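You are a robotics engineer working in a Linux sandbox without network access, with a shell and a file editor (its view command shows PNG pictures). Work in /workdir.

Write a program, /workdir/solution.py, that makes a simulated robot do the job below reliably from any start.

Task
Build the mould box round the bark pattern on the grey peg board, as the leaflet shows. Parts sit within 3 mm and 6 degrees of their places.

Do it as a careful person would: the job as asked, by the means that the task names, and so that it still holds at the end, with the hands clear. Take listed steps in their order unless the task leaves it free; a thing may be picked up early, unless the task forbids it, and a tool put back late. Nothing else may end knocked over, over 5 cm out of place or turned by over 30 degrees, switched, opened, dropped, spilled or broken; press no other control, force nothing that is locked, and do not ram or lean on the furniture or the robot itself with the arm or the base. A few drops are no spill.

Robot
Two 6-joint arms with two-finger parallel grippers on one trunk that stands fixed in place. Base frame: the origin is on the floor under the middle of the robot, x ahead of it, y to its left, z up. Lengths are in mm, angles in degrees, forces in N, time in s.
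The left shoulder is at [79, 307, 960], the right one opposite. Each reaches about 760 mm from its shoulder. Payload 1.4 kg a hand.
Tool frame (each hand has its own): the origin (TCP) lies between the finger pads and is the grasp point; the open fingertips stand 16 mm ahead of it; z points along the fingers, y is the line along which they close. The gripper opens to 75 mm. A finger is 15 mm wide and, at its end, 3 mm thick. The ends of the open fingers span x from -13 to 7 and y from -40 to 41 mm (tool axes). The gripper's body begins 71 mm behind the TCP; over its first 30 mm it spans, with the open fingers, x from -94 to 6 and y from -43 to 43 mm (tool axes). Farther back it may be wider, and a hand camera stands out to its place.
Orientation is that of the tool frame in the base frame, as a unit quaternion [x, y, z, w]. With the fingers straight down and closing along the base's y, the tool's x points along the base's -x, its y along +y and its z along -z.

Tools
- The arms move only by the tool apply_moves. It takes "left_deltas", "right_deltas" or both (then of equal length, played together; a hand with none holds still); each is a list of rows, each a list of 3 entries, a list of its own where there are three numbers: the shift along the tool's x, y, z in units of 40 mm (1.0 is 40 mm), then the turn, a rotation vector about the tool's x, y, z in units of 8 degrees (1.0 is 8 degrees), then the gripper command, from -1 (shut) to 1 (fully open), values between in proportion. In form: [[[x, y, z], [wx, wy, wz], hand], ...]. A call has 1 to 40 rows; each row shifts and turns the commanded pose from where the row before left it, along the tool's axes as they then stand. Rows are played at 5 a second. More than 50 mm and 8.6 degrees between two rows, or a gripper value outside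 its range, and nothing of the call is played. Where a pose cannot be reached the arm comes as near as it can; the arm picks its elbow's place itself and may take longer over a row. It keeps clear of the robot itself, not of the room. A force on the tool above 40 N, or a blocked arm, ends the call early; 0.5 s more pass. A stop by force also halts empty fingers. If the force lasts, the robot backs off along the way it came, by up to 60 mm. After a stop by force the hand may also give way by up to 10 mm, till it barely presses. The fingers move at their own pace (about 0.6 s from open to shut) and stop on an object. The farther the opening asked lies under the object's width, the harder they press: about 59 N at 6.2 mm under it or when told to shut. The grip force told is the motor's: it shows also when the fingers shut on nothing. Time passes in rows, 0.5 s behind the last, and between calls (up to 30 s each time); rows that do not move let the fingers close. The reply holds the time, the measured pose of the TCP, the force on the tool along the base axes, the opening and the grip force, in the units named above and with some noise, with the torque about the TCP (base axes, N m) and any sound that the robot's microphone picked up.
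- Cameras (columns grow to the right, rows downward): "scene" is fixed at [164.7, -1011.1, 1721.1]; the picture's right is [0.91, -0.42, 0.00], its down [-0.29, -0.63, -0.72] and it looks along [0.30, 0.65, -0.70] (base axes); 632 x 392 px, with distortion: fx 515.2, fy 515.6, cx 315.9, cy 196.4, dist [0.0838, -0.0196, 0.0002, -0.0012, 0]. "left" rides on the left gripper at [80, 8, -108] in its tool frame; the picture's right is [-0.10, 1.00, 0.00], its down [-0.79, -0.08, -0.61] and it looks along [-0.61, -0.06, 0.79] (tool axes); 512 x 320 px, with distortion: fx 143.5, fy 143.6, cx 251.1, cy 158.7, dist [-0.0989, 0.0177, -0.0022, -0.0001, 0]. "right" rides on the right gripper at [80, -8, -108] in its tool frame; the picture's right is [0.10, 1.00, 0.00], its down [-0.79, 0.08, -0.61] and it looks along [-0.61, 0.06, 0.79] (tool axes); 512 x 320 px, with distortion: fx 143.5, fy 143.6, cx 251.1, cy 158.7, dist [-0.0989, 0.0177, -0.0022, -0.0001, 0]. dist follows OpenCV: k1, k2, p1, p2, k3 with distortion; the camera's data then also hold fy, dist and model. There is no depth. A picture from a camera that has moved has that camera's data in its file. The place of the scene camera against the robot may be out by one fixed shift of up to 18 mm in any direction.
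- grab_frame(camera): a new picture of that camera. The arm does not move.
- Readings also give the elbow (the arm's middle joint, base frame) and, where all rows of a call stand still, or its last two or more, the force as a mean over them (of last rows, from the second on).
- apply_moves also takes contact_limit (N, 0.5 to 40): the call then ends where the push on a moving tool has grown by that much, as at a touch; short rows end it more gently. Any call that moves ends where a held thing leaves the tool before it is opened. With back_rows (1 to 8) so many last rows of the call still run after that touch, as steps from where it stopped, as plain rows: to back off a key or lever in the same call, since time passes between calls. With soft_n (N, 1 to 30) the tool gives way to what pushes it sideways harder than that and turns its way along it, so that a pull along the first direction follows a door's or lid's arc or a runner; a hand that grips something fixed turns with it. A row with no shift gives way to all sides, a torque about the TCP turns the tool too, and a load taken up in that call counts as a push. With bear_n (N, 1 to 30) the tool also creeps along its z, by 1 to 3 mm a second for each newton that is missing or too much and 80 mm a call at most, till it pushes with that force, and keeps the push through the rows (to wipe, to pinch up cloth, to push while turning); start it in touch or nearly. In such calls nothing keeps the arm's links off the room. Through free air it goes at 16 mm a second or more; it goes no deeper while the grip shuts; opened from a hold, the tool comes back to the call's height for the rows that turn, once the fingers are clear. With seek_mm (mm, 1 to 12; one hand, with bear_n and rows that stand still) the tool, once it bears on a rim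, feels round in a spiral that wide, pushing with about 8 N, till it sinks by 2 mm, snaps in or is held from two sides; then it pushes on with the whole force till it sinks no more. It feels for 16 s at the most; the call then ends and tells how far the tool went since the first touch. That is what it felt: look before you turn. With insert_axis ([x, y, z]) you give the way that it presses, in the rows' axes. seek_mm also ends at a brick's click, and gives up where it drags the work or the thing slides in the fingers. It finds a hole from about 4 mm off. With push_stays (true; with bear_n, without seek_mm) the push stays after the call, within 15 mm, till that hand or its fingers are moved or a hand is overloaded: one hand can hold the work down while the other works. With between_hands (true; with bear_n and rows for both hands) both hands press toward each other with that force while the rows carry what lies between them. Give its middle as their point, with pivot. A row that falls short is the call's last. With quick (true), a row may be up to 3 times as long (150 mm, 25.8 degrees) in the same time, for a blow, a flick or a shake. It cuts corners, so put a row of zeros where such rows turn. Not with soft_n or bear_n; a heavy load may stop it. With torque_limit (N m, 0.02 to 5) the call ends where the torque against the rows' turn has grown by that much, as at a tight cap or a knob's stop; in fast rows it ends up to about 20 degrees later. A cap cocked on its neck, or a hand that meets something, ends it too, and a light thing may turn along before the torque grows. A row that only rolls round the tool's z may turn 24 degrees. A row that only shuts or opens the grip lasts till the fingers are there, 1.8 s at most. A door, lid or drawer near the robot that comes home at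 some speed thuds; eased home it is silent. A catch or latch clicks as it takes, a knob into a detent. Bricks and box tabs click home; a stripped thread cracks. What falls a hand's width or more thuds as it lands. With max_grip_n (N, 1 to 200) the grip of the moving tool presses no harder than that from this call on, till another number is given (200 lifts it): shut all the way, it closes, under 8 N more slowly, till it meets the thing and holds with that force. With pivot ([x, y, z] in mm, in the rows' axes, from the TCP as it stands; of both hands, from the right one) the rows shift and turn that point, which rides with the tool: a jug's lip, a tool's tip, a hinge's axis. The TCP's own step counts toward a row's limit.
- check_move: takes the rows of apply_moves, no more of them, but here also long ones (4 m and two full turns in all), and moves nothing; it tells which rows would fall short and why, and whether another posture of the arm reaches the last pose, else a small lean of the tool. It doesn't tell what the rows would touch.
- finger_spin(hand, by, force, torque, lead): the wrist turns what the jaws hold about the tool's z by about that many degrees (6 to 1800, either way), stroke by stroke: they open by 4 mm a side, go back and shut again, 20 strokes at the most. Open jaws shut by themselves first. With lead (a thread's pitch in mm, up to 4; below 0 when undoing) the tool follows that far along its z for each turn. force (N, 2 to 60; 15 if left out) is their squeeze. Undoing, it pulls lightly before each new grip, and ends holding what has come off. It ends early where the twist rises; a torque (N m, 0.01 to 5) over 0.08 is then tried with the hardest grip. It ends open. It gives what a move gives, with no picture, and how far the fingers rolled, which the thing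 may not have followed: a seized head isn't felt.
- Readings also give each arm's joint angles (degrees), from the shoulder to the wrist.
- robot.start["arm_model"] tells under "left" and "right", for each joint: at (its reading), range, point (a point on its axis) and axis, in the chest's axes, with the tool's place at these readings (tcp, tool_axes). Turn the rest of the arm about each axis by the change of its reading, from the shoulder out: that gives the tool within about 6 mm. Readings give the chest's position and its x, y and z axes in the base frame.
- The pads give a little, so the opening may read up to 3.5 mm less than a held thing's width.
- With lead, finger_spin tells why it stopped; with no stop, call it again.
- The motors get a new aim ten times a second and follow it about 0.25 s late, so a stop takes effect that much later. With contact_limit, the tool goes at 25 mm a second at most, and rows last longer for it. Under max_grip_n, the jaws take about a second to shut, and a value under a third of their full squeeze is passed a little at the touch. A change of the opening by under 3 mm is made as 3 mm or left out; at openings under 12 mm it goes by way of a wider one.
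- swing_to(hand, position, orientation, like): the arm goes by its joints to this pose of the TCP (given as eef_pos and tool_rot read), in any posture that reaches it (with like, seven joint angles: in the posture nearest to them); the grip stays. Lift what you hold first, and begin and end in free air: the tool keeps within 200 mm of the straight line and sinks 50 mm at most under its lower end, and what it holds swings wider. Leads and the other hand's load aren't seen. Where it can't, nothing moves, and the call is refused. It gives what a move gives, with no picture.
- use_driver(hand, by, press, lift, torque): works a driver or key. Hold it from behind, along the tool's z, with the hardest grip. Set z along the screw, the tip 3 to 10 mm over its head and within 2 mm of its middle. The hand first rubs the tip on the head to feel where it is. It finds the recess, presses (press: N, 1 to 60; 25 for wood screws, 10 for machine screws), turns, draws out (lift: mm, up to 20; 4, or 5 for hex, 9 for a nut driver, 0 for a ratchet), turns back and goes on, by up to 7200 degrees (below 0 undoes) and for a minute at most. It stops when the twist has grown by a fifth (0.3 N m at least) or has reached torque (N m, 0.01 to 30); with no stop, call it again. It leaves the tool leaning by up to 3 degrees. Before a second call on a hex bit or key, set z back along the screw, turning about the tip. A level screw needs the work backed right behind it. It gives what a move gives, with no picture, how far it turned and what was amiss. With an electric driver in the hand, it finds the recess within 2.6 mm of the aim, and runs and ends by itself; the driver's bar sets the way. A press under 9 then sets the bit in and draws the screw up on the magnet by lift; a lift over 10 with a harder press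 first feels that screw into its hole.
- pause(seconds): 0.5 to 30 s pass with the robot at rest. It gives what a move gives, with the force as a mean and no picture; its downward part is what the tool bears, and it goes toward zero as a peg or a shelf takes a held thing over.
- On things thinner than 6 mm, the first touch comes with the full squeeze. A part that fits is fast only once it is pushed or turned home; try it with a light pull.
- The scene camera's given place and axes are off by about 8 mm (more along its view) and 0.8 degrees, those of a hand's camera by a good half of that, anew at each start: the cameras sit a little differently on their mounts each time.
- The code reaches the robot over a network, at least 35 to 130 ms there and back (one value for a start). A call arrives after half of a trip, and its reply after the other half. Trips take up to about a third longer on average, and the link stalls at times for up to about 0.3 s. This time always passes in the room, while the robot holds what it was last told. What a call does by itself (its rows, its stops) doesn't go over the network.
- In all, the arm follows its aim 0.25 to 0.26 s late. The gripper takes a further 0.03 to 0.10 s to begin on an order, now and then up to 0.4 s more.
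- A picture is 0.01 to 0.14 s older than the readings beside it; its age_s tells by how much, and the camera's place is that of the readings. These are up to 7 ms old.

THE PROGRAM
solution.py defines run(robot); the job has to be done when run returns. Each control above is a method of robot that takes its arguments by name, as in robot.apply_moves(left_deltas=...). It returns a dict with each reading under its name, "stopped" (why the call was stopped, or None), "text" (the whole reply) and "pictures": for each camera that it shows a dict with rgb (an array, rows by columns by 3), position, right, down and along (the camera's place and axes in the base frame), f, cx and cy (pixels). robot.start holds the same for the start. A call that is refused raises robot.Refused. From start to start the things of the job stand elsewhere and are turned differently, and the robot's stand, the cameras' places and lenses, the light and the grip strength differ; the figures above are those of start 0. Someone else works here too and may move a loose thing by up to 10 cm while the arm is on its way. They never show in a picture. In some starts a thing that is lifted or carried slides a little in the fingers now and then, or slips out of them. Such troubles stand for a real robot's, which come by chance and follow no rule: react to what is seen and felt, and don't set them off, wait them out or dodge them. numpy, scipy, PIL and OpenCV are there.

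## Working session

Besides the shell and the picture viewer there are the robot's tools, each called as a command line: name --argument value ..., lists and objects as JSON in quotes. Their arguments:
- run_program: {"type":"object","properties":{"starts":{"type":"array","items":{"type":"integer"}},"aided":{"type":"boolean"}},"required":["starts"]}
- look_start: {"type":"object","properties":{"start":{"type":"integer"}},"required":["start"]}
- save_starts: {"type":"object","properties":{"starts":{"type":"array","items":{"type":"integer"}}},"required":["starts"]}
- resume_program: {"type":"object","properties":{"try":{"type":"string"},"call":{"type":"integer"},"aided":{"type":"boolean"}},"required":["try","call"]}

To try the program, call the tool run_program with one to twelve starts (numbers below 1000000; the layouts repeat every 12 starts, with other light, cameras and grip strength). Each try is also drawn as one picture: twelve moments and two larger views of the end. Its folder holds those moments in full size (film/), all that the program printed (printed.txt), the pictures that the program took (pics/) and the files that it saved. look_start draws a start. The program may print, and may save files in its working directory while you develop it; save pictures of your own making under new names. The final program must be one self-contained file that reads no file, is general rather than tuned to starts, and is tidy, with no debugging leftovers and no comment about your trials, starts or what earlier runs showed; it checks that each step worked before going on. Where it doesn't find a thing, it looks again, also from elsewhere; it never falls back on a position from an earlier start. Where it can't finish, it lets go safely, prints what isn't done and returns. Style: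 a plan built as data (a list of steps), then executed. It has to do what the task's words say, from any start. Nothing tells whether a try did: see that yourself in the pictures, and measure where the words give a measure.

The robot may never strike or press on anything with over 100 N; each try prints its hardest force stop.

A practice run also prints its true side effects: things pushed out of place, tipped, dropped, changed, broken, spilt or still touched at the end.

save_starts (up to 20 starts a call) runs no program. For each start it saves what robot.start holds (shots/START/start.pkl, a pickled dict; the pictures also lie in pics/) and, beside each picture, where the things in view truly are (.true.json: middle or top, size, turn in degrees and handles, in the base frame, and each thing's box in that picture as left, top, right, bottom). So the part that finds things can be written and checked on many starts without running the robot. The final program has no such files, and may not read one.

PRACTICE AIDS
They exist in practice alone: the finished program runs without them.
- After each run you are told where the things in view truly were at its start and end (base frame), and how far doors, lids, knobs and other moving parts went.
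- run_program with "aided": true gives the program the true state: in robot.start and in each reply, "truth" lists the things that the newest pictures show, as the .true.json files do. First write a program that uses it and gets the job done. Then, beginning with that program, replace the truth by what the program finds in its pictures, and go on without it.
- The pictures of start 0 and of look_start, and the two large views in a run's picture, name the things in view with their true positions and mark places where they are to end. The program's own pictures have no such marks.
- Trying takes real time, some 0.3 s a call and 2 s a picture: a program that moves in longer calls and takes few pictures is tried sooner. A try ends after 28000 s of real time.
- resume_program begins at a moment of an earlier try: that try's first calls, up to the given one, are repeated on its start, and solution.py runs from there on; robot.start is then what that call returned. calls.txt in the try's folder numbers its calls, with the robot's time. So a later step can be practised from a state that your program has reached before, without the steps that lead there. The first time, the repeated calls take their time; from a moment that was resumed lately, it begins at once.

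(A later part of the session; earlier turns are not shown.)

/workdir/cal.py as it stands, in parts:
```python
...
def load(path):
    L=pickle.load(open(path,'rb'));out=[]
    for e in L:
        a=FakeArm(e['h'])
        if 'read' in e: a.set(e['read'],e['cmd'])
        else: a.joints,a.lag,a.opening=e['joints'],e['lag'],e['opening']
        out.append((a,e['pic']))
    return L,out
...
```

```bash
cd /workdir && cat src/j_job.py x/dbg.py x/aided.py x/survey.py har.py det2.py det2r.py dev.py plan_test.py mock.py show.py
```

```text
# --------------------------------------------------------------------------- the job


@dataclass
class Step:
    """Put parts of one kind, in any order, at these poses in the frame of the base."""
    name: str
    kind: str
    base: str
    seats: list


BRIDGE_Z = BOARD_TOP + NOTCH_BOTTOM - LUG
PLAN = [
    Step("the bark pattern on its pins", "pattern", "board", [pose([0, 0, BOARD_TOP])]),
    Step("the four posts on their pegs", "post", "board",
         [pose([*peg, BOARD_TOP], rz(90 * k)) for k, peg in enumerate(PEGS)]),
    Step("the notched walls in the grooves", "notched wall", "board", [pose([x, 0, BOARD_TOP], rz(90)) for x in (-70, 70)]),
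    Step("the long walls in the grooves", "long wall", "board", [pose([0, y, BOARD_TOP]) for y in (-50, 50)]),
    Step("the bridge in the notches", "bridge", "board", [pose([0, 0, BRIDGE_Z])]),
    Step("the sprue pin in the red hole", "sprue pin", "bridge", [pose([SPRUE_HOLE, 0, 22.5 - PIN_NECK])]),
    Step("the vent pin in the yellow hole", "vent pin", "bridge", [pose([VENT_HOLE, 0, 21 - PIN_NECK])]),
]

PARK = {"right": pose([250, -400, 1030], downward(0, 15)), "left": pose([260, 340, 1030], downward(0, 15))}
SURVEY = {"right": [(320, -130, 950, 10, 0), (390, -40, 950, 75, 15), (500, -130, 940, -15, 22), (580, -290, 940, 10, 28),
                    (380, -280, 950, 50, 0), (320, -480, 950, -10, 0), (500, -490, 940, -35, 22), (410, -230, 940, -70, 15)],
          "left": [(330, 110, 950, -10, 0), (390, 30, 950, -85, 15), (520, 80, 940, -10, 28), (540, 230, 950, -10, 24),
                   (350, 250, 960, -30, 0), (410, 160, 950, 50, 15)]}
SEARCH = [(0, 0)] * 3 + [(1, 0), (-1, 0), (0, 1), (0, -1), (1.5, 1.5), (-1.5, -1.5), (1.5, -1.5), (-1.5, 1.5)]
SQUEEZE = np.diag(np.square([0, 0.3, 0, 0.4, 0, 0.4]))
MOST_TROUBLES = 25


class Builder:
    def __init__(self, robot):
        self.world = World()
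        self.eyes = Eyes(self.world)
        self.arms = [Arm(robot, self.world, hand) for hand in SIDE]
        self.active, self.held, self.jams = None, None, 0

    def the(self, kind):
        return self.world.of_kind(kind)[0]

    def planner(self):
        return Planner(self.world, self.arms, self.eyes.bare)

    # ---- moving about

    def headroom(self, arm):
        """A function of the tool's pose: how far the hand and its load are above everything else."""
        world = self.world
        top = max([apply(world.pose(thing), thing.shape.corners)[:, 2].max() for thing in world.things
                   if thing is not arm.load] + [world.table + 75])
        points, needs = hand_points(arm.hand, FULL_OPENING)
        load = apply(arm.load.local, arm.load.shape.corners) if arm.load else points
        return lambda tool: min((apply(tool, points)[:, 2] - needs).min(), apply(tool, load)[:, 2].min()) - top - 22

    def rise(self, arm):
        missing = -self.headroom(arm)(arm.tool)
        if missing > 4:
            arm.line(arm.eased(raised(arm.tool, missing)))

    def travel(self, arm, goal):
        """Brings the hand over the goal, above everything, with the other arm out of the way."""
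        if self.active not in (None, arm):
            self.park(self.active)
        self.active, room = arm, self.headroom(arm)
        self.rise(arm)
        arm.swing(arm.eased(raised(goal, max(0, -room(goal)))), room)

    def park(self, arm):
        self.rise(arm)
        arm.swing(PARK[arm.hand], self.headroom(arm))
        self.active = None

    def survey(self):
        for arm in self.arms:
            arm.swing(PARK[arm.hand])
        for arm in self.arms:
            for x, y, z, yaw, pitch in SURVEY[arm.hand]:
                self.travel(arm, pose([x, y, z], downward(yaw, pitch)))
                self.eyes.look(arm)

    # ---- taking and seating

    def expect(self, arm, *things):
        seen = self.eyes.look(arm, self.the("board"), *things)
        for thing in things:
            if seen[thing] is False:
                thing.lost = thing is not arm.load
                raise Failure(f"the {thing.kind} is not where it was")

    def pick(self, move):
        arm, thing, grasp, world = move.arm, move.thing, move.grasp, self.world
        arm.grip = min(1.0, 2 * (move.width + ROOM_TO_TAKE) / FULL_OPENING - 1)
        self.travel(arm, world.pose(thing) @ grasp)
        self.expect(arm, thing)
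        arm.line(arm.eased(raised(world.pose(thing) @ grasp, 36)))
        self.expect(arm, thing)
        arm.line(raised(world.pose(thing) @ grasp, 2), step=10)
        arm.settle(world.pose(thing) @ grasp, within=0.9)
        arm.open_to(0)
        if not move.width - 4.5 < arm.opening < move.width + 2:
            arm.open_to(move.width + ROOM_TO_TAKE)
            thing.lost = True
            raise Failure(f"the fingers did not close on the {thing.kind}")
        self.hold(move)
        arm.line(raised(arm.tool, 36), step=6)
        self.expect(arm, thing)

    def hold(self, move):
        """Notes a thing as held: the pads centre it and line it up; the rest stays as it stood."""
        arm, thing = move.arm, move.thing
        off = untwist(self.world.relative(thing, arm)[0] @ move.grasp) * [1, 0, 1, 0, 1, 0]
        local = twist(off) @ inv(move.grasp)
        self.world.put(thing, arm.tool @ local, seen_from(local, in_hand(1.0, 0.9) + SQUEEZE), arm)
        arm.load, self.held, self.jams = thing, move, 0

    def release(self, arm, parent=None):
        thing, world = arm.load, self.world
        arm.relax()
        T = world.pose(thing)
        arm.open_to(arm.opening + ROOM_TO_LEAVE)
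        arm.load = self.held = None
        world.put(thing, T, [1, 1, 1.5, 0.7, 0.7, 1.2], parent)
        arm.line(arm.eased(raised(arm.tool, 40)), step=8)

    def insert(self, arm, base, seat):
        """Lowers the held part into a seat of the base; where it meets the rim, it looks and aims anew."""
        thing, world = arm.load, self.world
        mouth = PARTS[thing.kind].depth

        def tool(height, aside=(0, 0)):
            return world.pose(base) @ shifted(seat, [*aside, height]) @ inv(thing.local)

        def sinks_to(height, aside):
            arm.line(tool(height, aside), step=4, learn=False)
            return (inv(seat) @ world.relative(thing, base)[0])[2, 3] < max(height + 6, 3.5)

        self.travel(arm, tool(mouth + 10))
        self.expect(arm, thing, base)
        for aside in SEARCH:
            arm.line(tool(mouth + 7, aside), step=8)
            self.expect(arm, thing, base)
            arm.line(tool(mouth + 4, aside), step=8)
            arm.settle(tool(mouth + 4, aside), thing.local[:3, 3])
            went_in = all(sinks_to(height, aside) for height in [mouth - d for d in (11, 26) if d < mouth] + [-9])
            world.loosen(self.the("board"), on_table(0.4, 0.2))
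            world.loosen(thing, self.eyes.slack(thing, 0.5))
            if went_in:
                return
            self.eyes.look(arm, thing, self.the("board"))
            arm.relax()
        self.jams += 1
        raise Failure(f"the {thing.kind} does not go in")

    def set_down(self, arm, target):
        thing = arm.load
        self.travel(arm, target @ inv(thing.local))
        self.expect(arm, thing)
        arm.line(raised(target @ inv(thing.local), 6), step=10)
        arm.settle(raised(target @ inv(thing.local), 5), thing.local[:3, 3], within=1.0)
        arm.line(raised(target @ inv(thing.local), -5), step=3, learn=False)
        self.release(arm)
        self.expect(arm, thing)

    def seat(self, arm, base, seat):
        thing = arm.load
        self.insert(arm, base, seat)
        self.release(arm, base)
        self.expect(arm, thing)
        off = untwist(inv(seat) @ self.world.relative(thing, base)[0] @ pose(thing.shape.middle)) - [*thing.shape.middle, 0, 0, 0]
        if norm(off[:3]) > 3.5 or norm(off[3:5]) > 5 or abs(off[5]) > 5 + PARTS[thing.kind].play[5]:
            raise Failure(f"the {thing.kind} does not sit right")
        self.world.fasten(thing, seat, PARTS[thing.kind].play)

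    def open_seats(self, step):
        taken = [thing.seat for thing in self.world.of_kind(step.kind) if thing.seat is not None]
        return [seat for seat in step.seats if not any(norm(seat[:3, 3] - other[:3, 3]) < 5 for other in taken)]

    def advance(self, step):
        """Makes one move toward the end of a step."""
        world, base = self.world, self.the(step.base)
        planned = world.pose(base)
        seats = [planned @ seat for seat in self.open_seats(step)]
        if self.held:
            move = self.planner().onward(replace(self.held, cost=0, grasp=inv(self.held.thing.local)), seats, not self.jams)
        else:
            move = self.planner().next_move([thing for thing in world.of_kind(step.kind) if thing.seat is None], seats)
            self.pick(move)
        if move.seats:
            self.seat(move.arm, base, inv(planned) @ move.target)
        else:
            self.set_down(move.arm, move.target)




# ======== development only
import pickle,time,traceback
np.set_printoptions(precision=1,suppress=True,linewidth=170)
KIND={'peg board':'board','corner post':'post','long mould wall':'long wall','notched mould wall':'notched wall','bark pattern':'pattern','wooden bridge':'bridge','sprue pin':'sprue pin','vent pin':'vent pin','pin block':'pin block','wall rack':'rack'}
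class Tap:
    def __init__(s,r): s.r=r;s.start=r.start;s.Refused=r.Refused;s.n=0;s.pics=[];s.truth=None;s.last=None;s.clock=0
    def __getattr__(s,name):
        def f(**k):
            o=getattr(s.r,name)(**k);s.n+=1
            if name=='grab_frame': s.truth=o.get('truth');s.pic=o['pictures'][k['camera']]
            else:
                s.last=o;s.clock=o.get('clock',0)
                x=[l for l in o['text'].split('\n') if 'sound' in l or 'heard' in l or 'click' in l or 'thud' in l]
                if x or o['stopped']: log('   !!',o['stopped'],x)
            return o
        return f
TAP=None;LOGF=open('debug.txt','w');PICS=[]
def log(*a): print('[%d %ds]'%(TAP.n,TAP.clock),*a,file=LOGF,flush=True)
def wrap(cls,name,before=None,after=None):
    f=getattr(cls,name)
    def g(s,*a,**k):
        if before: before(s,*a,**k)
        r=f(s,*a,**k)
        if after: after(s,r,*a,**k)
        return r
    setattr(cls,name,g)
def short(t): return t.kind.replace(' wall','W').replace(' pin','')+str(t.slot.start//6-18)
FITS={}
def _keep(thing,r,slack): FITS[thing]=(r.support,slack,len(r.points),r.points.uv.astype(np.float16),r.weights>0.3)
wrap(Eyes,'fit',after=lambda s,r,view,thing,slack=0.0:r is not None and not slack and _keep(thing,r,0))
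wrap(Eyes,'accept',after=lambda s,r,view,thing,fit,slack=0.0:r and _keep(thing,fit,slack))
def _photo(s,v,arm):
    FITS.clear();p=dict(TAP.pic);p['rgb']=cv2.imencode('.png',p['rgb'])[1]
    PICS.append(dict(h=arm.hand,pic=p,joints=v.joints,lag=v.lag,opening=v.opening,truth=TAP.truth,call=TAP.n,load=arm.load and arm.load.kind))
wrap(Eyes,'photograph',after=_photo)
def _look(s,r,arm,*a,**k):
    w=s.world;PICS[-1]['fits']=[(t.kind,)+f for t,f in FITS.items()];PICS[-1]['world']=[(t.kind,w.relative(t,s.views[-1])[0],t.lost) for t in w.things];PICS[-1]['camera']=w.pose(s.views[-1]);PICS[-1]['table']=w.table;PICS[-1]['mount']=w.mount(arm.hand)
    x=' '.join('%s%s:%.2f%s'%('' if ok else '*',short(t),FITS[t][0],'/s%d'%FITS[t][1] if FITS[t][1] else '') for t,ok in r.items() if ok is not None and t in FITS and(not ok or FITS[t][1] or t is arm.load or t.kind=='board'))
    log('  pic',len(PICS)-1,arm.hand,x,('inhand %s'%untwist(arm.load.local@GRASP[0])) if arm.load else '')
    if arm.load and TAP.truth:
        c=[t for t in TAP.truth if KIND.get(t['name'])==arm.load.kind];b=[t for t in TAP.truth if t['name']=='peg board']
        if c and b:
            t=min(c,key=lambda t:norm(np.array(t['centre'])-w.pose(arm.load)[:3,3]));B=pose([*b[0]['centre'][:2],740],rz(b[0]['yaw']));E=w.relative(arm.load,w.of_kind('board')[0])[0]
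            log('      rel est',apply(E,[0,0,t['size'][2]/2]),'true',apply(inv(B),t['centre']),'tilt',t['tilt'],'yaw %.1f %.0f'%(heading(E[:3,0]),wrapped(t['yaw']-b[0]['yaw'])))
wrap(Eyes,'look',after=_look)
GRASP=[EYE]
def _pick(s,m):
    G=m.grasp;GRASP[0]=G;tl=s.world.pose(m.thing)@G
    log('PICK',short(m.thing),m.arm.hand,s.world.pose(m.thing)[:3,3],'pitch %.0f'%np.degrees(np.arctan2(-tl[2,0],-tl[2,2])),'tcp',G[:3,3],'cost %.1f'%m.cost,'->',None if m.target is None else m.target[:3,3],'seat' if m.seats else 'stage')
wrap(Builder,'pick',before=_pick)
wrap(Builder,'hold',after=lambda s,r,m:log('  hold',m.arm.opening,untwist(m.thing.local@m.grasp)))
def _settle(s,r,goal,point=(0,0,0),**k): log('  settled',apply(s.tool,point)-apply(goal,point),'rot',untwist(inv(goal)@s.tool)[3:])
wrap(Arm,'settle',after=_settle)
MOVES=[]
def _send(s,cmds,rest=0,**k): MOVES.append([s.hand,TAP.n,s.joints.copy(),s.command.copy(),np.array(cmds),rest,s.play.copy(),s.load and s.load.kind])
def _sent(s,r,cmds,rest=0,**k): MOVES[-1]+=[s.joints.copy(),s.command.copy()]
wrap(Arm,'send',before=_send,after=_sent)
def _fasten(s,t,seat,play): log('  seated',short(t),untwist(inv(seat)@s.relative(t,t.parent)[0]))
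wrap(World,'fasten',before=_fasten)
def _line(s,r,goal,**k):
    if k.get('learn') is False: log('  pressed',s.tool[:3,3]-goal[:3,3],'lag',s.lag,'F',TAP.last[s.hand+'_force'],'open',s.opening)
wrap(Arm,'line',after=_line)
def report(b):
    for t in b.world.things:
        if isinstance(t.parent,Thing):
            E=b.world.relative(t,b.the('board'))[0];log('  on board',short(t),E[:3,3],'yaw %.1f tilt %.1f'%(heading(E[:3,0]),angle_between(E[:3,2],UP)))
    log('table %.1f'%b.world.table);pickle.dump(PICS,open('pics.pkl','wb'));pickle.dump(MOVES,open('moves.pkl','wb'))
def run(robot):
    global TAP
    TAP=Tap(robot);b=Builder(TAP);w=b.world
    def seed(s,v,arm):
        for t in (TAP.truth or [])+robot.start['truth']:
            k=KIND.get(t['name']);T=pose([*t['centre'][:2],t['foot_top_z'][0]-740+w.table],rz(t['yaw']))
            if k and len(PICS)<=14 and not any(norm(w.pose(o)[:2,3]-T[:2,3])<30 for o in w.of_kind(k)) and len(w.of_kind(k))<{'post':4,'long wall':2,'notched wall':2}.get(k,1): w.add(k,T,[1.5,1.5,.2,.1,.1,1])
    wrap(Eyes,'photograph',after=seed)
    try:
        b.survey();bad=0
        for step in PLAN:
            while b.open_seats(step):
                try: b.advance(step)
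                except Failure as f:
                    log('FAILURE',f);print(f);bad+=1
                    if bad>3: raise
                    a=b.active;a.anchor()
                    if a.load and a.opening<b.held.width-5: a.load.lost=True;w.put(a.load,w.pose(a.load),[1]*6);a.load.lost=True;a.load=b.held=None;a.open_to(60)
                    b.rise(a);b.eyes.look(a)
                    for o in w.things:
                        if o.lost:
                            c=[t for t in TAP.truth if KIND.get(t['name'])==o.kind];t=min(c,key=lambda t:norm(np.array(t['centre'])-w.pose(o)[:3,3]));log('truth',t)
                            assert t['tilt']<5
                            w.put(o,pose([*t['centre'][:2],t['foot_top_z'][0]-740+w.table],rz(t['yaw'])),[2,2,.3,.2,.2,1.5])
        b.park(b.active)
    except Exception: print(traceback.format_exc()[-500:])
    report(b)


def run(robot):
    global TAP
    TAP=Tap(robot);b=Builder(TAP)
    b.survey();b.park(b.active)
    o=TAP.grab_frame(camera='scene');pickle.dump((o['pictures']['scene'],o.get('truth'),robot.start.get('truth')),open('scene.pkl','wb'))
    pickle.dump(PICS,open('pics.pkl','wb'))
from show import *
RUNS=['015_start%d'%s for s in range(24,36)]+['014_start13','014_start15','014_start17','012_start10']
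class LogArm:
    def __init__(s,h): s.hand=h;s.load=None
    def set(s,e): s.e=e;s.joints,s.lag,s.opening=e['joints'],e['lag'],e['opening'];return s
    def photograph(s): return View(s.e['pic'],s)
def truth_of(run,P,n=14):
    T=truths([{'truth':e['truth']} for e in P[:n][::-1]]);U=[]
    for t in T+alltruth(int(run.split('start')[1])):
        same=[u for u in U if u['name']==t['name']]
        if len(same)<{'corner post':4,'long mould wall':2,'notched mould wall':2}.get(t['name'],1) and not any(norm(np.array(u['centre'])-t['centre'])<12 for u in same):U.append(t)
    return U
def replay(P,eyes,fn):
    arms={h:LogArm(h) for h in SIDE}
    for e in P: fn(arms[e['h']].set(e))
from har import *
res=[]
for run in [RUNS[int(a)] for a in sys.argv[2:]]:
    P=load(run)[:14];w=World();ey=Eyes(w);F=Finder(ey);TR=truth_of(run,P);t0=time.time()
    B=w.add('board',EYE,[1]*6);B.lost=True
    replay(P,ey,ey.photograph)
    ok=[F.calibrate([v for v in ey.views if v.arm.hand==h],B) for h in SIDE]
    def pas(t):
        for v in ey.views: w.begin(v);ey.track(v,t)
    pas(B);line=[]
    for kind,L in list(LOOKS.items())[1:]:
        t=w.add(kind,EYE,[1]*6);t.lost=True;size,var=next(iter(rests(kind).items()));var=[v for v in var if upright(v)]
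        C=sorted(F.candidates(ey.views,t,size,var,L.holder,SEARCH_SPREAD),key=lambda c:-c[0]-2*c[1]);n=0;o=[]
        for sc,m,T in C:
            if n>=L.count and F.taken(w.add(kind,EYE,[1]*6) if 0 else Thing(kind,None),T): continue
            c=[x for x in TR if KIND[x['name']]==kind and norm(T[:2,3]-x['centre'][:2])<12]
            e=None
            if c: e=np.r_[T[:3,3]-truth_pose(c[0])[:3,3],wrapped(heading(T[:3,0])-c[0]['yaw'],L.turn)]
            res.append((run,kind,sc,m,e,n<L.count))
            if n<L.count and not F.taken(t,T):
                if n: t=w.add(kind,EYE,[1]*6)
                w.put(t,pose([*T[:2,3],w.table+L.holder],rz(heading(T[:3,0]))),[2,2,.3,.2,.2,2]);pas(t);n+=1;t=Thing(kind,None)
                if e is None or (abs(e[3])>8 and L.turn>20): o.append('WRONG %s %.2f %.2f %s %s'%(kind,sc,m,T[:3,3],e))
        if n<L.count: o.append('MISSING '+kind)
        line+=o
    print(run[9:],ok,'%.0fs'%(time.time()-t0),line,flush=True)
pickle.dump(res,open('/tmp/res%s.pkl'%sys.argv[1],'wb'))
import pickle,numpy as np
np.set_printoptions(precision=2,suppress=True,linewidth=170)
R=pickle.load(open('/tmp/resa.pkl','rb'))+pickle.load(open('/tmp/resb.pkl','rb'))
for k in dict.fromkeys(r[1] for r in R):
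    T=np.array([r[2:4] for r in R if r[1]==k and r[4] is not None and r[5]]);Fa=np.array([r[2:4] for r in R if r[1]==k and r[4] is None]+[(0,0)]);E=np.array([r[4] for r in R if r[1]==k and r[4] is not None and r[5]])
    print('%-13s'%k,len(T),'true sc',np.percentile(T[:,0],[0,10,50]),'m',np.percentile(T[:,1],[0,10,50]),'| false',len(Fa)-1,'sc',np.percentile(Fa[:,0],[50,90,100]),'m',np.percentile(Fa[:,1],[50,90,100]),'sum %.2f vs %.2f'%((T@[1,2]).min(),(Fa@[1,2]).max()),'err',abs(E).max(0))
import sys,glob,pickle,time,json
exec(compile(''.join(open(f).read() for f in sorted(glob.glob('/workdir/src/*.py'))),'/workdir/all.py','exec'));open('/workdir/all.py','w').write(''.join(open(f).read() for f in sorted(glob.glob('/workdir/src/*.py'))))
from mont import mont,lab
np.set_printoptions(precision=2,suppress=True,linewidth=170)
KIND={'peg board':'board','corner post':'post','long mould wall':'long wall','notched mould wall':'notched wall','bark pattern':'pattern','wooden bridge':'bridge','sprue pin':'sprue pin','vent pin':'vent pin','pin block':'pin block','wall rack':'rack'}
def canon(h,j):
    m=-SIDE[h];return np.array([m*j[0],j[1],j[3],j[4],m*(j[5]-90),m*j[6]])
class FakeArm:
    def __init__(s,h):s.hand=h
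    def set(s,r,cmd=None):
        h=s.hand;s.joints=0.5*canon(h,r[h+'_joint angles'])+0.5*inverse(h,pose(r[h+'_eef_pos'],Rotation.from_quat(r[h+'_tool_rot']).as_matrix()))[0]
        s.lag=np.zeros(6) if cmd is None else inverse(h,pose(*cmd))[0]-s.joints;s.opening=r[h+'_gripper_width'];return s
def truth_pose(t): return pose([t['centre'][0],t['centre'][1],t['foot_top_z'][0]],rz(t['yaw']))
def crop(view,fits,size=450,pad=14,gam=0.8):
    uv=np.concatenate([f.points.uv for f in fits]);c=(uv.min(0)+uv.max(0))/2;w=(uv.max(0)-uv.min(0)).max()+pad;k=size/w
    M=np.array([[k,0,size/2-k*c[0]],[0,k,size/2-k*c[1]]]);im=cv2.warpAffine(view.rgb[...,::-1],M,(size,size),flags=cv2.INTER_CUBIC)
    im=np.ascontiguousarray((255*np.clip(im/max(np.percentile(im,99.5),1),0,1)**gam).astype(np.uint8))
    for f in fits:
        for u,w in zip(f.points.uv,f.weights): cv2.circle(im,tuple(int(round(a)) for a in M@[*u,1]),1 if k>3 else 0,(0,255,0) if w>0.3 else (255,0,255),-1)
    return im
def truths(L):
    out={}
    for e in L:
        for t in e['truth'] or []:
            if t['name'] in KIND: out.setdefault((t['name'],tuple(np.round(np.array(t['centre'])/15))),t)
    return list(out.values())
def table_wood(w,v):
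    g=np.stack(np.meshgrid(np.arange(380,700,8.),np.arange(-480,250,8.),[0.]),-1).reshape(-1,3)
    P=apply(w.relative(None,v)[0],g);uv,ok=v.shows(P)
    c=sample(v.rgb,uv[ok][None])[0];wt=1/norm(P[ok])**2
    k=(c[:,0]>1.08*c[:,1])&(c[:,1]>1.15*c[:,2])&(c[:,1]>0.72*c[:,0])
    c=c[k];l=c.sum(1);return np.median(c[l>np.percentile(l,40)],0)
def plot(series,w=520,h=200,lim=None,title=''):
    im=np.full((h,w,3),255,np.uint8);allv=np.concatenate([np.asarray(s,float) for s in series]);lo,hi=lim or (allv.min(),allv.max())
    Y=lambda v:int(h-8-(v-lo)/(hi-lo+1e-9)*(h-16))
    if lo<0<hi: cv2.line(im,(0,Y(0)),(w,Y(0)),(180,180,180),1)
    for s,c in zip(series,[(200,0,0),(0,0,220),(0,150,0),(150,0,150),(0,150,150),(0,0,0)]):
        P=np.array([[int(4+i*(w-8)/max(len(s)-1,1)),Y(v)] for i,v in enumerate(s)],np.int32);cv2.polylines(im,[P],False,c,1,cv2.LINE_AA)
    cv2.putText(im,'%s [%.2f,%.2f]'%(title,lo,hi),(3,12),0,0.4,(0,0,0),1);cv2.rectangle(im,(0,0),(w-1,h-1),(0,0,0));return im
def alltruth(s):
    T=truths([{'truth':json.load(open(f))['things']} for k in (s%12,s%12+12) for f in glob.glob(f'/workdir/shots/{k}/pics/*.true.json')]);U=[]
    for t in T:
        if not any(u['name']==t['name'] and norm(np.array(u['centre'])-t['centre'])<12 for u in U):U.append(t)
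    return U
def truth_world(s):
    w=World()
    for t in alltruth(s): w.add(KIND[t['name']],truth_pose(t),[1]*6)
    if not w.of_kind('rack'):
        P=[w.pose(t) for t in w.of_kind('long wall','notched wall')];w.add('rack',pose([*np.mean([p[:2,3] for p in P],0),740],P[0][:3,:3]@rz(90)),[1]*6)
    if not w.of_kind('pin block'):
        P=w.pose(w.of_kind('vent pin')[0]);w.add('pin block',P@pose([-30,0,-5]),[1]*6)
    return w
from dev import *
class PArm(Arm):
    def __init__(s,w,h): s.world,s.hand,s.load=w,h,None
def tw(s):
    w=World()
    def add(k,T): w.add(k);w.put(w.things[-1],T,[1]*6)
    for t in alltruth(s): add(KIND[t['name']],truth_pose(t))
    if not w.of_kind('rack'):
        P=[w.pose(t) for t in w.of_kind('long wall','notched wall')];add('rack',pose([*np.mean([p[:2,3] for p in P],0),740],P[0][:3,:3]@rz(90)))
    if not w.of_kind('pin block'): add('pin block',w.pose(w.of_kind('vent pin')[0])@pose([-30,0,-5]))
    return w
def simulate(w,steps=None,x0=300):
    arms=[PArm(w,h) for h in SIDE];B=w.of_kind('board')[0];out=[];ok=True
    for st in steps or [s for s in PLAN if getattr(s,'seats',None)]:
        base=w.of_kind(st.base)[0];seats=[w.pose(base)@x for x in st.seats]
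        for n in range(4*len(seats)+1):
            p=Planner(w,arms,lambda P:P[:,0]>x0);things=[t for t in w.of_kind(st.kind) if t.parent is None]
            if not things or not seats: break
            m=p.next_move(things,seats)
            if m is NO_MOVE:
                out.append(st.kind+' FAIL');ok=False
                for t,x in zip(things,seats): w.put(t,x,[1]*6,base)
                break
            pit=lambda tl:np.degrees(np.arctan2(-tl[2,0],-tl[2,2]))
            out.append('%s%s%s%.0f,z%.0f/%.0f'%(st.kind[0],m.arm.hand[0].upper(),'' if m.seats else '*%.0f>'%pit(w.pose(m.thing)@m.grasp),pit(m.target@m.grasp),m.grasp[2,3],m.cost))
            w.put(m.thing,m.target,[1]*6,base if m.seats else None);seats=[x for x in seats if not m.seats or norm(apply(x,m.thing.shape.middle)-apply(m.target,m.thing.shape.middle))>5]
        else: ok=False;out.append('LOOP')
    return ok,out
if __name__=='__main__':
  for s in map(int,sys.argv[1:] or range(12)):
    t0=time.time();print(s,' '.join(simulate(tw(s))[1]),'%.0fs'%(time.time()-t0),flush=True)
import sys,pickle,os
os.makedirs('/tmp/m',exist_ok=True)
exec(open('/workdir/solution.py').read())
class Mock:
    class Refused(Exception):pass
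    def __init__(s,n):
        s.start=pickle.load(open(f'/workdir/shots/{n}/start.pkl','rb'));s.q={};s.c={};s.g={h:75. for h in SIDE};s.rng=np.random.default_rng(0);s.n=0
        s.start['truth']=[t for t in __import__('json').load(open(f'/workdir/shots/{n}/pics/000_scene.true.json'))['things']]
        for h in SIDE: s.c[h]=pose(s.start[h+'_eef_pos'],Rotation.from_quat(s.start[h+'_tool_rot']).as_matrix());s.q[h]=inverse(h,s.c[h])[0]
    def reply(s):
        o={'stopped':None,'text':'','pictures':{},'clock':0};s.n+=1
        for h in SIDE:
            q=s.q[h];m=-SIDE[h];T=forward(h,q)
            o.update({h+'_joint angles':np.round([m*q[0],q[1],0,q[2],q[3],m*q[4]+90,m*q[5]],1),h+'_eef_pos':T[:3,3],h+'_tool_rot':Rotation.from_matrix(T[:3,:3]).as_quat(),h+'_gripper_width':s.g[h],h+'_force':[0,0,0],h+'_grip_force':0})
        return o
    def track(s,h):
        q,sp=inverse(h,s.c[h]);assert sp>-0.01,'unreachable';w=PLAY*s.rng.uniform(.85,1.15,6);s.q[h]=np.clip(s.q[h],q-w,q+w)
    def apply_moves(s,left_deltas=None,right_deltas=None,**k):
        for h,rows in(('left',left_deltas),('right',right_deltas)):
            if rows is None:continue
            assert 1<=len(rows)<=40
            for a,b,g in rows:
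                assert norm(np.array(a))*40<=50 and norm(np.array(b))*8<=8.6
                s.c[h]=s.c[h]@twist(np.r_[np.array(a)*40,np.array(b)*8]);s.track(h);s.g[h]=37.5*(g+1)
        return s.reply()
    def swing_to(s,hand,position,orientation,like=None):
        s.c[hand]=pose(position,Rotation.from_quat(orientation).as_matrix());s.track(hand);return s.reply()
    def grab_frame(s,camera): return {'pictures':{camera:s.start['pictures'][camera]},'truth':s.start['truth']}
os.chdir('/tmp/m');m=Mock(int(sys.argv[1]) if len(sys.argv)>1 else 0);run(m);print('calls',m.n)
"""show.py RUN i[:kind[:n]] ... : pictures of a run with the logged fits"""
from dev import *
def load(run):
    d=sorted(glob.glob(f'/workdir/runs/{run}*'))[0]
    P=pickle.load(open(d+'/pics.pkl','rb'))
    for e in P:
        if e['pic']['rgb'].ndim<3: e['pic']['rgb']=cv2.imdecode(e['pic']['rgb'],1)
    return P
def mkview(e):
    a=FakeArm(e['h']);a.joints,a.lag,a.opening,a.load=e['joints'],e['lag'],e['opening'],None
    return View(e['pic'],a)
def zoom(e,c,w,size=480,dots=True,gam=.8,model=False):
    k=size/w;M=np.array([[k,0,size/2-k*c[0]],[0,k,size/2-k*c[1]]]);im=cv2.warpAffine(e['pic']['rgb'][...,::-1].astype(np.float32),M,(size,size),flags=cv2.INTER_CUBIC)
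    im=np.ascontiguousarray((255*np.clip(im/max(np.percentile(im,99.5),1),0,1)**gam).astype(np.uint8))
    if dots:
        for f in e.get('fits',[]):
            for u,ok in zip(f[4].astype(float),f[5]): cv2.circle(im,tuple(int(round(a)) for a in M@[*u,1]),1 if k>3 else 0,(0,255,0) if ok else (255,0,255),-1)
    return im
def full(e,k=1.25):
    im=cv2.resize(e['pic']['rgb'][...,::-1],None,fx=k,fy=k,interpolation=cv2.INTER_CUBIC).astype(np.float32)
    im=np.ascontiguousarray((255*np.clip(im/max(np.percentile(im,99.5),1),0,1)**.8).astype(np.uint8))
    for f in e.get('fits',[]):
        for u,ok in zip(f[4].astype(float),f[5]): cv2.circle(im,tuple(int(round(a)) for a in (u+.5)*k-.5),0,(0,255,0) if ok else (255,0,255),-1)
    return im
if __name__=='__main__':
    P=load(sys.argv[1]);ims=[]
    for a in sys.argv[2:]:
        a=a.split(':');e=P[int(a[0])]
        if len(a)==1: ims.append(lab(full(e),a[0]));continue
        if a[1][0].isdigit():
            x,y,w=map(float,a[1].split(','));ims+=[lab(zoom(e,(x,y),w,420,d),a[0]) for d in ((0,1) if len(a)==2 else (int(a[2]),))];continue
        fs=[f for f in e['fits'] if f[0].startswith(a[1])];fs.sort(key=lambda f:-f[3]);f=fs[int(a[2]) if len(a)>2 else 0];uv=f[4].astype(float)
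        ims+=[lab(zoom(e,(uv.min(0)+uv.max(0))/2,(uv.max(0)-uv.min(0)).max()+24,420,d),'%s %.2f'%(a[0],f[1])) for d in (0,1)]
    mont(ims,2 if max(i.shape[1] for i in ims)>500 else 4 if len(ims)>3 else len(ims))
```

View /workdir/start0/pics/000_scene.png

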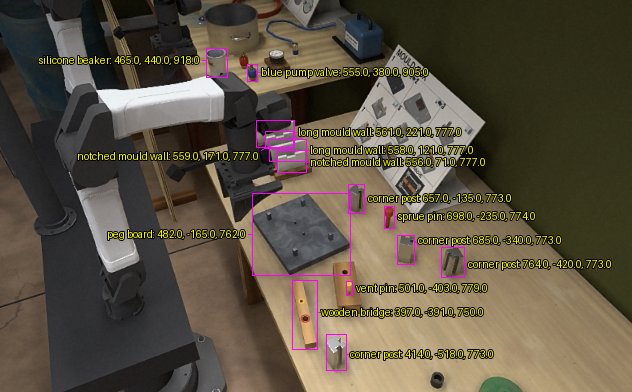

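```bash
cd /workdir && ls runs && ls runs/014_start17 runs/014_start17/film | head -40 && cat runs/014_start17/printed.txt | tail -20; cat shots/0/pics/000_scene.true.json | python3 -c "
import json,sys
d=json.load(sys.stdin)
for t in d['things']: print({k:v for k,v in t.items() if k not in('box',)})" | cut -c1-260
```

```text
002_start1
003_start0
005_start10
006_start10
007_start19
007_start3
007_start7
008_start2
009_start0
009_start1
009_start10
009_start11
009_start2
009_start3
009_start4
009_start5
009_start6
009_start7
009_start8
009_start9
010_start0
011_start1
011_start4
011_start9
012_start10
013_start10
014_start13
014_start15
014_start17
015_start24
015_start25
015_start26
015_start27
015_start28
015_start29
015_start30
015_start31
015_start32
015_start33
015_start34
015_start35
runs/014_start17:
calls.txt
debug.txt
film
film.png
moves.pkl
pics
pics.pkl
printed.txt
solution.py

runs/014_start17/film:
00_0s.png
01_18s.png
02_41s.png
03_58s.png
04_79s.png
05_98s.png
06_110s.png
07_133s.png
08_157s.png
09_186s.png
10_221s.png
11_251s.png
the left arm stopped in row 7 (left hand): the held thing left the tool; the commanded pose is now the measured one
the right arm stopped in row 5 (right hand): the held thing left the tool; the commanded pose is now the measured one
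^^
  File "solution.py", line 1445, in g
    r=f(s,*a,**k)
  File "solution.py", line 813, in send
    raise Failure(f"the {self.hand} arm {self.stopped}")
<run_path>.Failure: the right arm stopped in row 5 (right hand): the held thing left the tool; the commanded pose is now the measured one

During handling of the above exception, another exception occurred:

Traceback (most recent call last):
  File "solution.py", line 1512, in run
    assert t['tilt']<5
           ^^^^^^^^^^^
AssertionError

{'name': 'peg board', 'centre': [482.0, -165.0, 762.0], 'size': [210.0, 170.0, 44.0], 'yaw': 96.0, 'tilt': 0, 'foot_top_z': [740.0, 784.0]}
{'name': 'corner post', 'centre': [685.0, -340.0, 773.0], 'size': [30.0, 30.0, 66.0], 'yaw': -38.0, 'tilt': 0, 'foot_top_z': [740.0, 806.0]}
{'name': 'corner post', 'centre': [657.0, -135.0, 773.0], 'size': [30.0, 30.0, 66.0], 'yaw': -63.0, 'tilt': 0, 'foot_top_z': [740.0, 806.0]}
{'name': 'corner post', 'centre': [764.0, -420.0, 773.0], 'size': [30.0, 30.0, 66.0], 'yaw': 170.0, 'tilt': 0, 'foot_top_z': [740.0, 806.0]}
{'name': 'corner post', 'centre': [414.0, -518.0, 773.0], 'size': [30.0, 30.0, 66.0], 'yaw': -83.0, 'tilt': 0, 'foot_top_z': [740.0, 806.0]}
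{'name': 'long mould wall', 'centre': [561.0, 221.0, 777.0], 'size': [122.0, 9.0, 62.0], 'yaw': -2.0, 'tilt': 0, 'foot_top_z': [746.0, 808.0]}
{'name': 'notched mould wall', 'centre': [559.0, 171.0, 777.0], 'size': [82.0, 9.0, 62.0], 'yaw': -2.0, 'tilt': 0, 'foot_top_z': [746.0, 808.0]}
{'name': 'long mould wall', 'centre': [558.0, 121.0, 777.0], 'size': [122.0, 9.0, 62.0], 'yaw': -2.0, 'tilt': 0, 'foot_top_z': [746.0, 808.0]}
{'name': 'notched mould wall', 'centre': [556.0, 71.0, 777.0], 'size': [82.0, 9.0, 62.0], 'yaw': -2.0, 'tilt': 0, 'foot_top_z': [746.0, 808.0]}
{'name': 'bark pattern', 'centre': [410.0, 51.0, 749.0], 'size': [76.0, 52.0, 18.0], 'yaw': 124.0, 'tilt': 0, 'foot_top_z': [740.0, 758.0]}
{'name': 'wooden bridge', 'centre': [397.0, -391.0, 750.0], 'size': [164.0, 24.0, 20.0], 'yaw': 78.0, 'tilt': 0, 'foot_top_z': [740.0, 760.0]}
{'name': 'sprue pin', 'centre': [698.0, -235.0, 774.0], 'size': [22.0, 22.0, 68.0], 'yaw': 170.0, 'tilt': 0, 'foot_top_z': [740.0, 808.0]}
{'name': 'vent pin', 'centre': [501.0, -403.0, 779.0], 'size': [14.0, 14.0, 68.0], 'yaw': -109.0, 'tilt': 0, 'foot_top_z': [745.0, 813.0]}
{'name': 'silicone beaker', 'centre': [465.0, 440.0, 918.0], 'size': [57.0, 57.0, 80.0], 'yaw': -90.0, 'tilt': 0, 'foot_top_z': [878.0, 958.0]}
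{'name': 'air filter', 'centre': [465.0, 365.0, 896.0], 'size': [19.0, 19.0, 36.0], 'yaw': -90.0, 'tilt': 0, 'foot_top_z': [878.0, 914.0]}
{'name': 'blue pump valve', 'centre': [555.0, 380.0, 905.0], 'size': [27.0, 27.0, 54.0], 'yaw': -90.0, 'tilt': 0, 'foot_top_z': [878.0, 931.0]}
```

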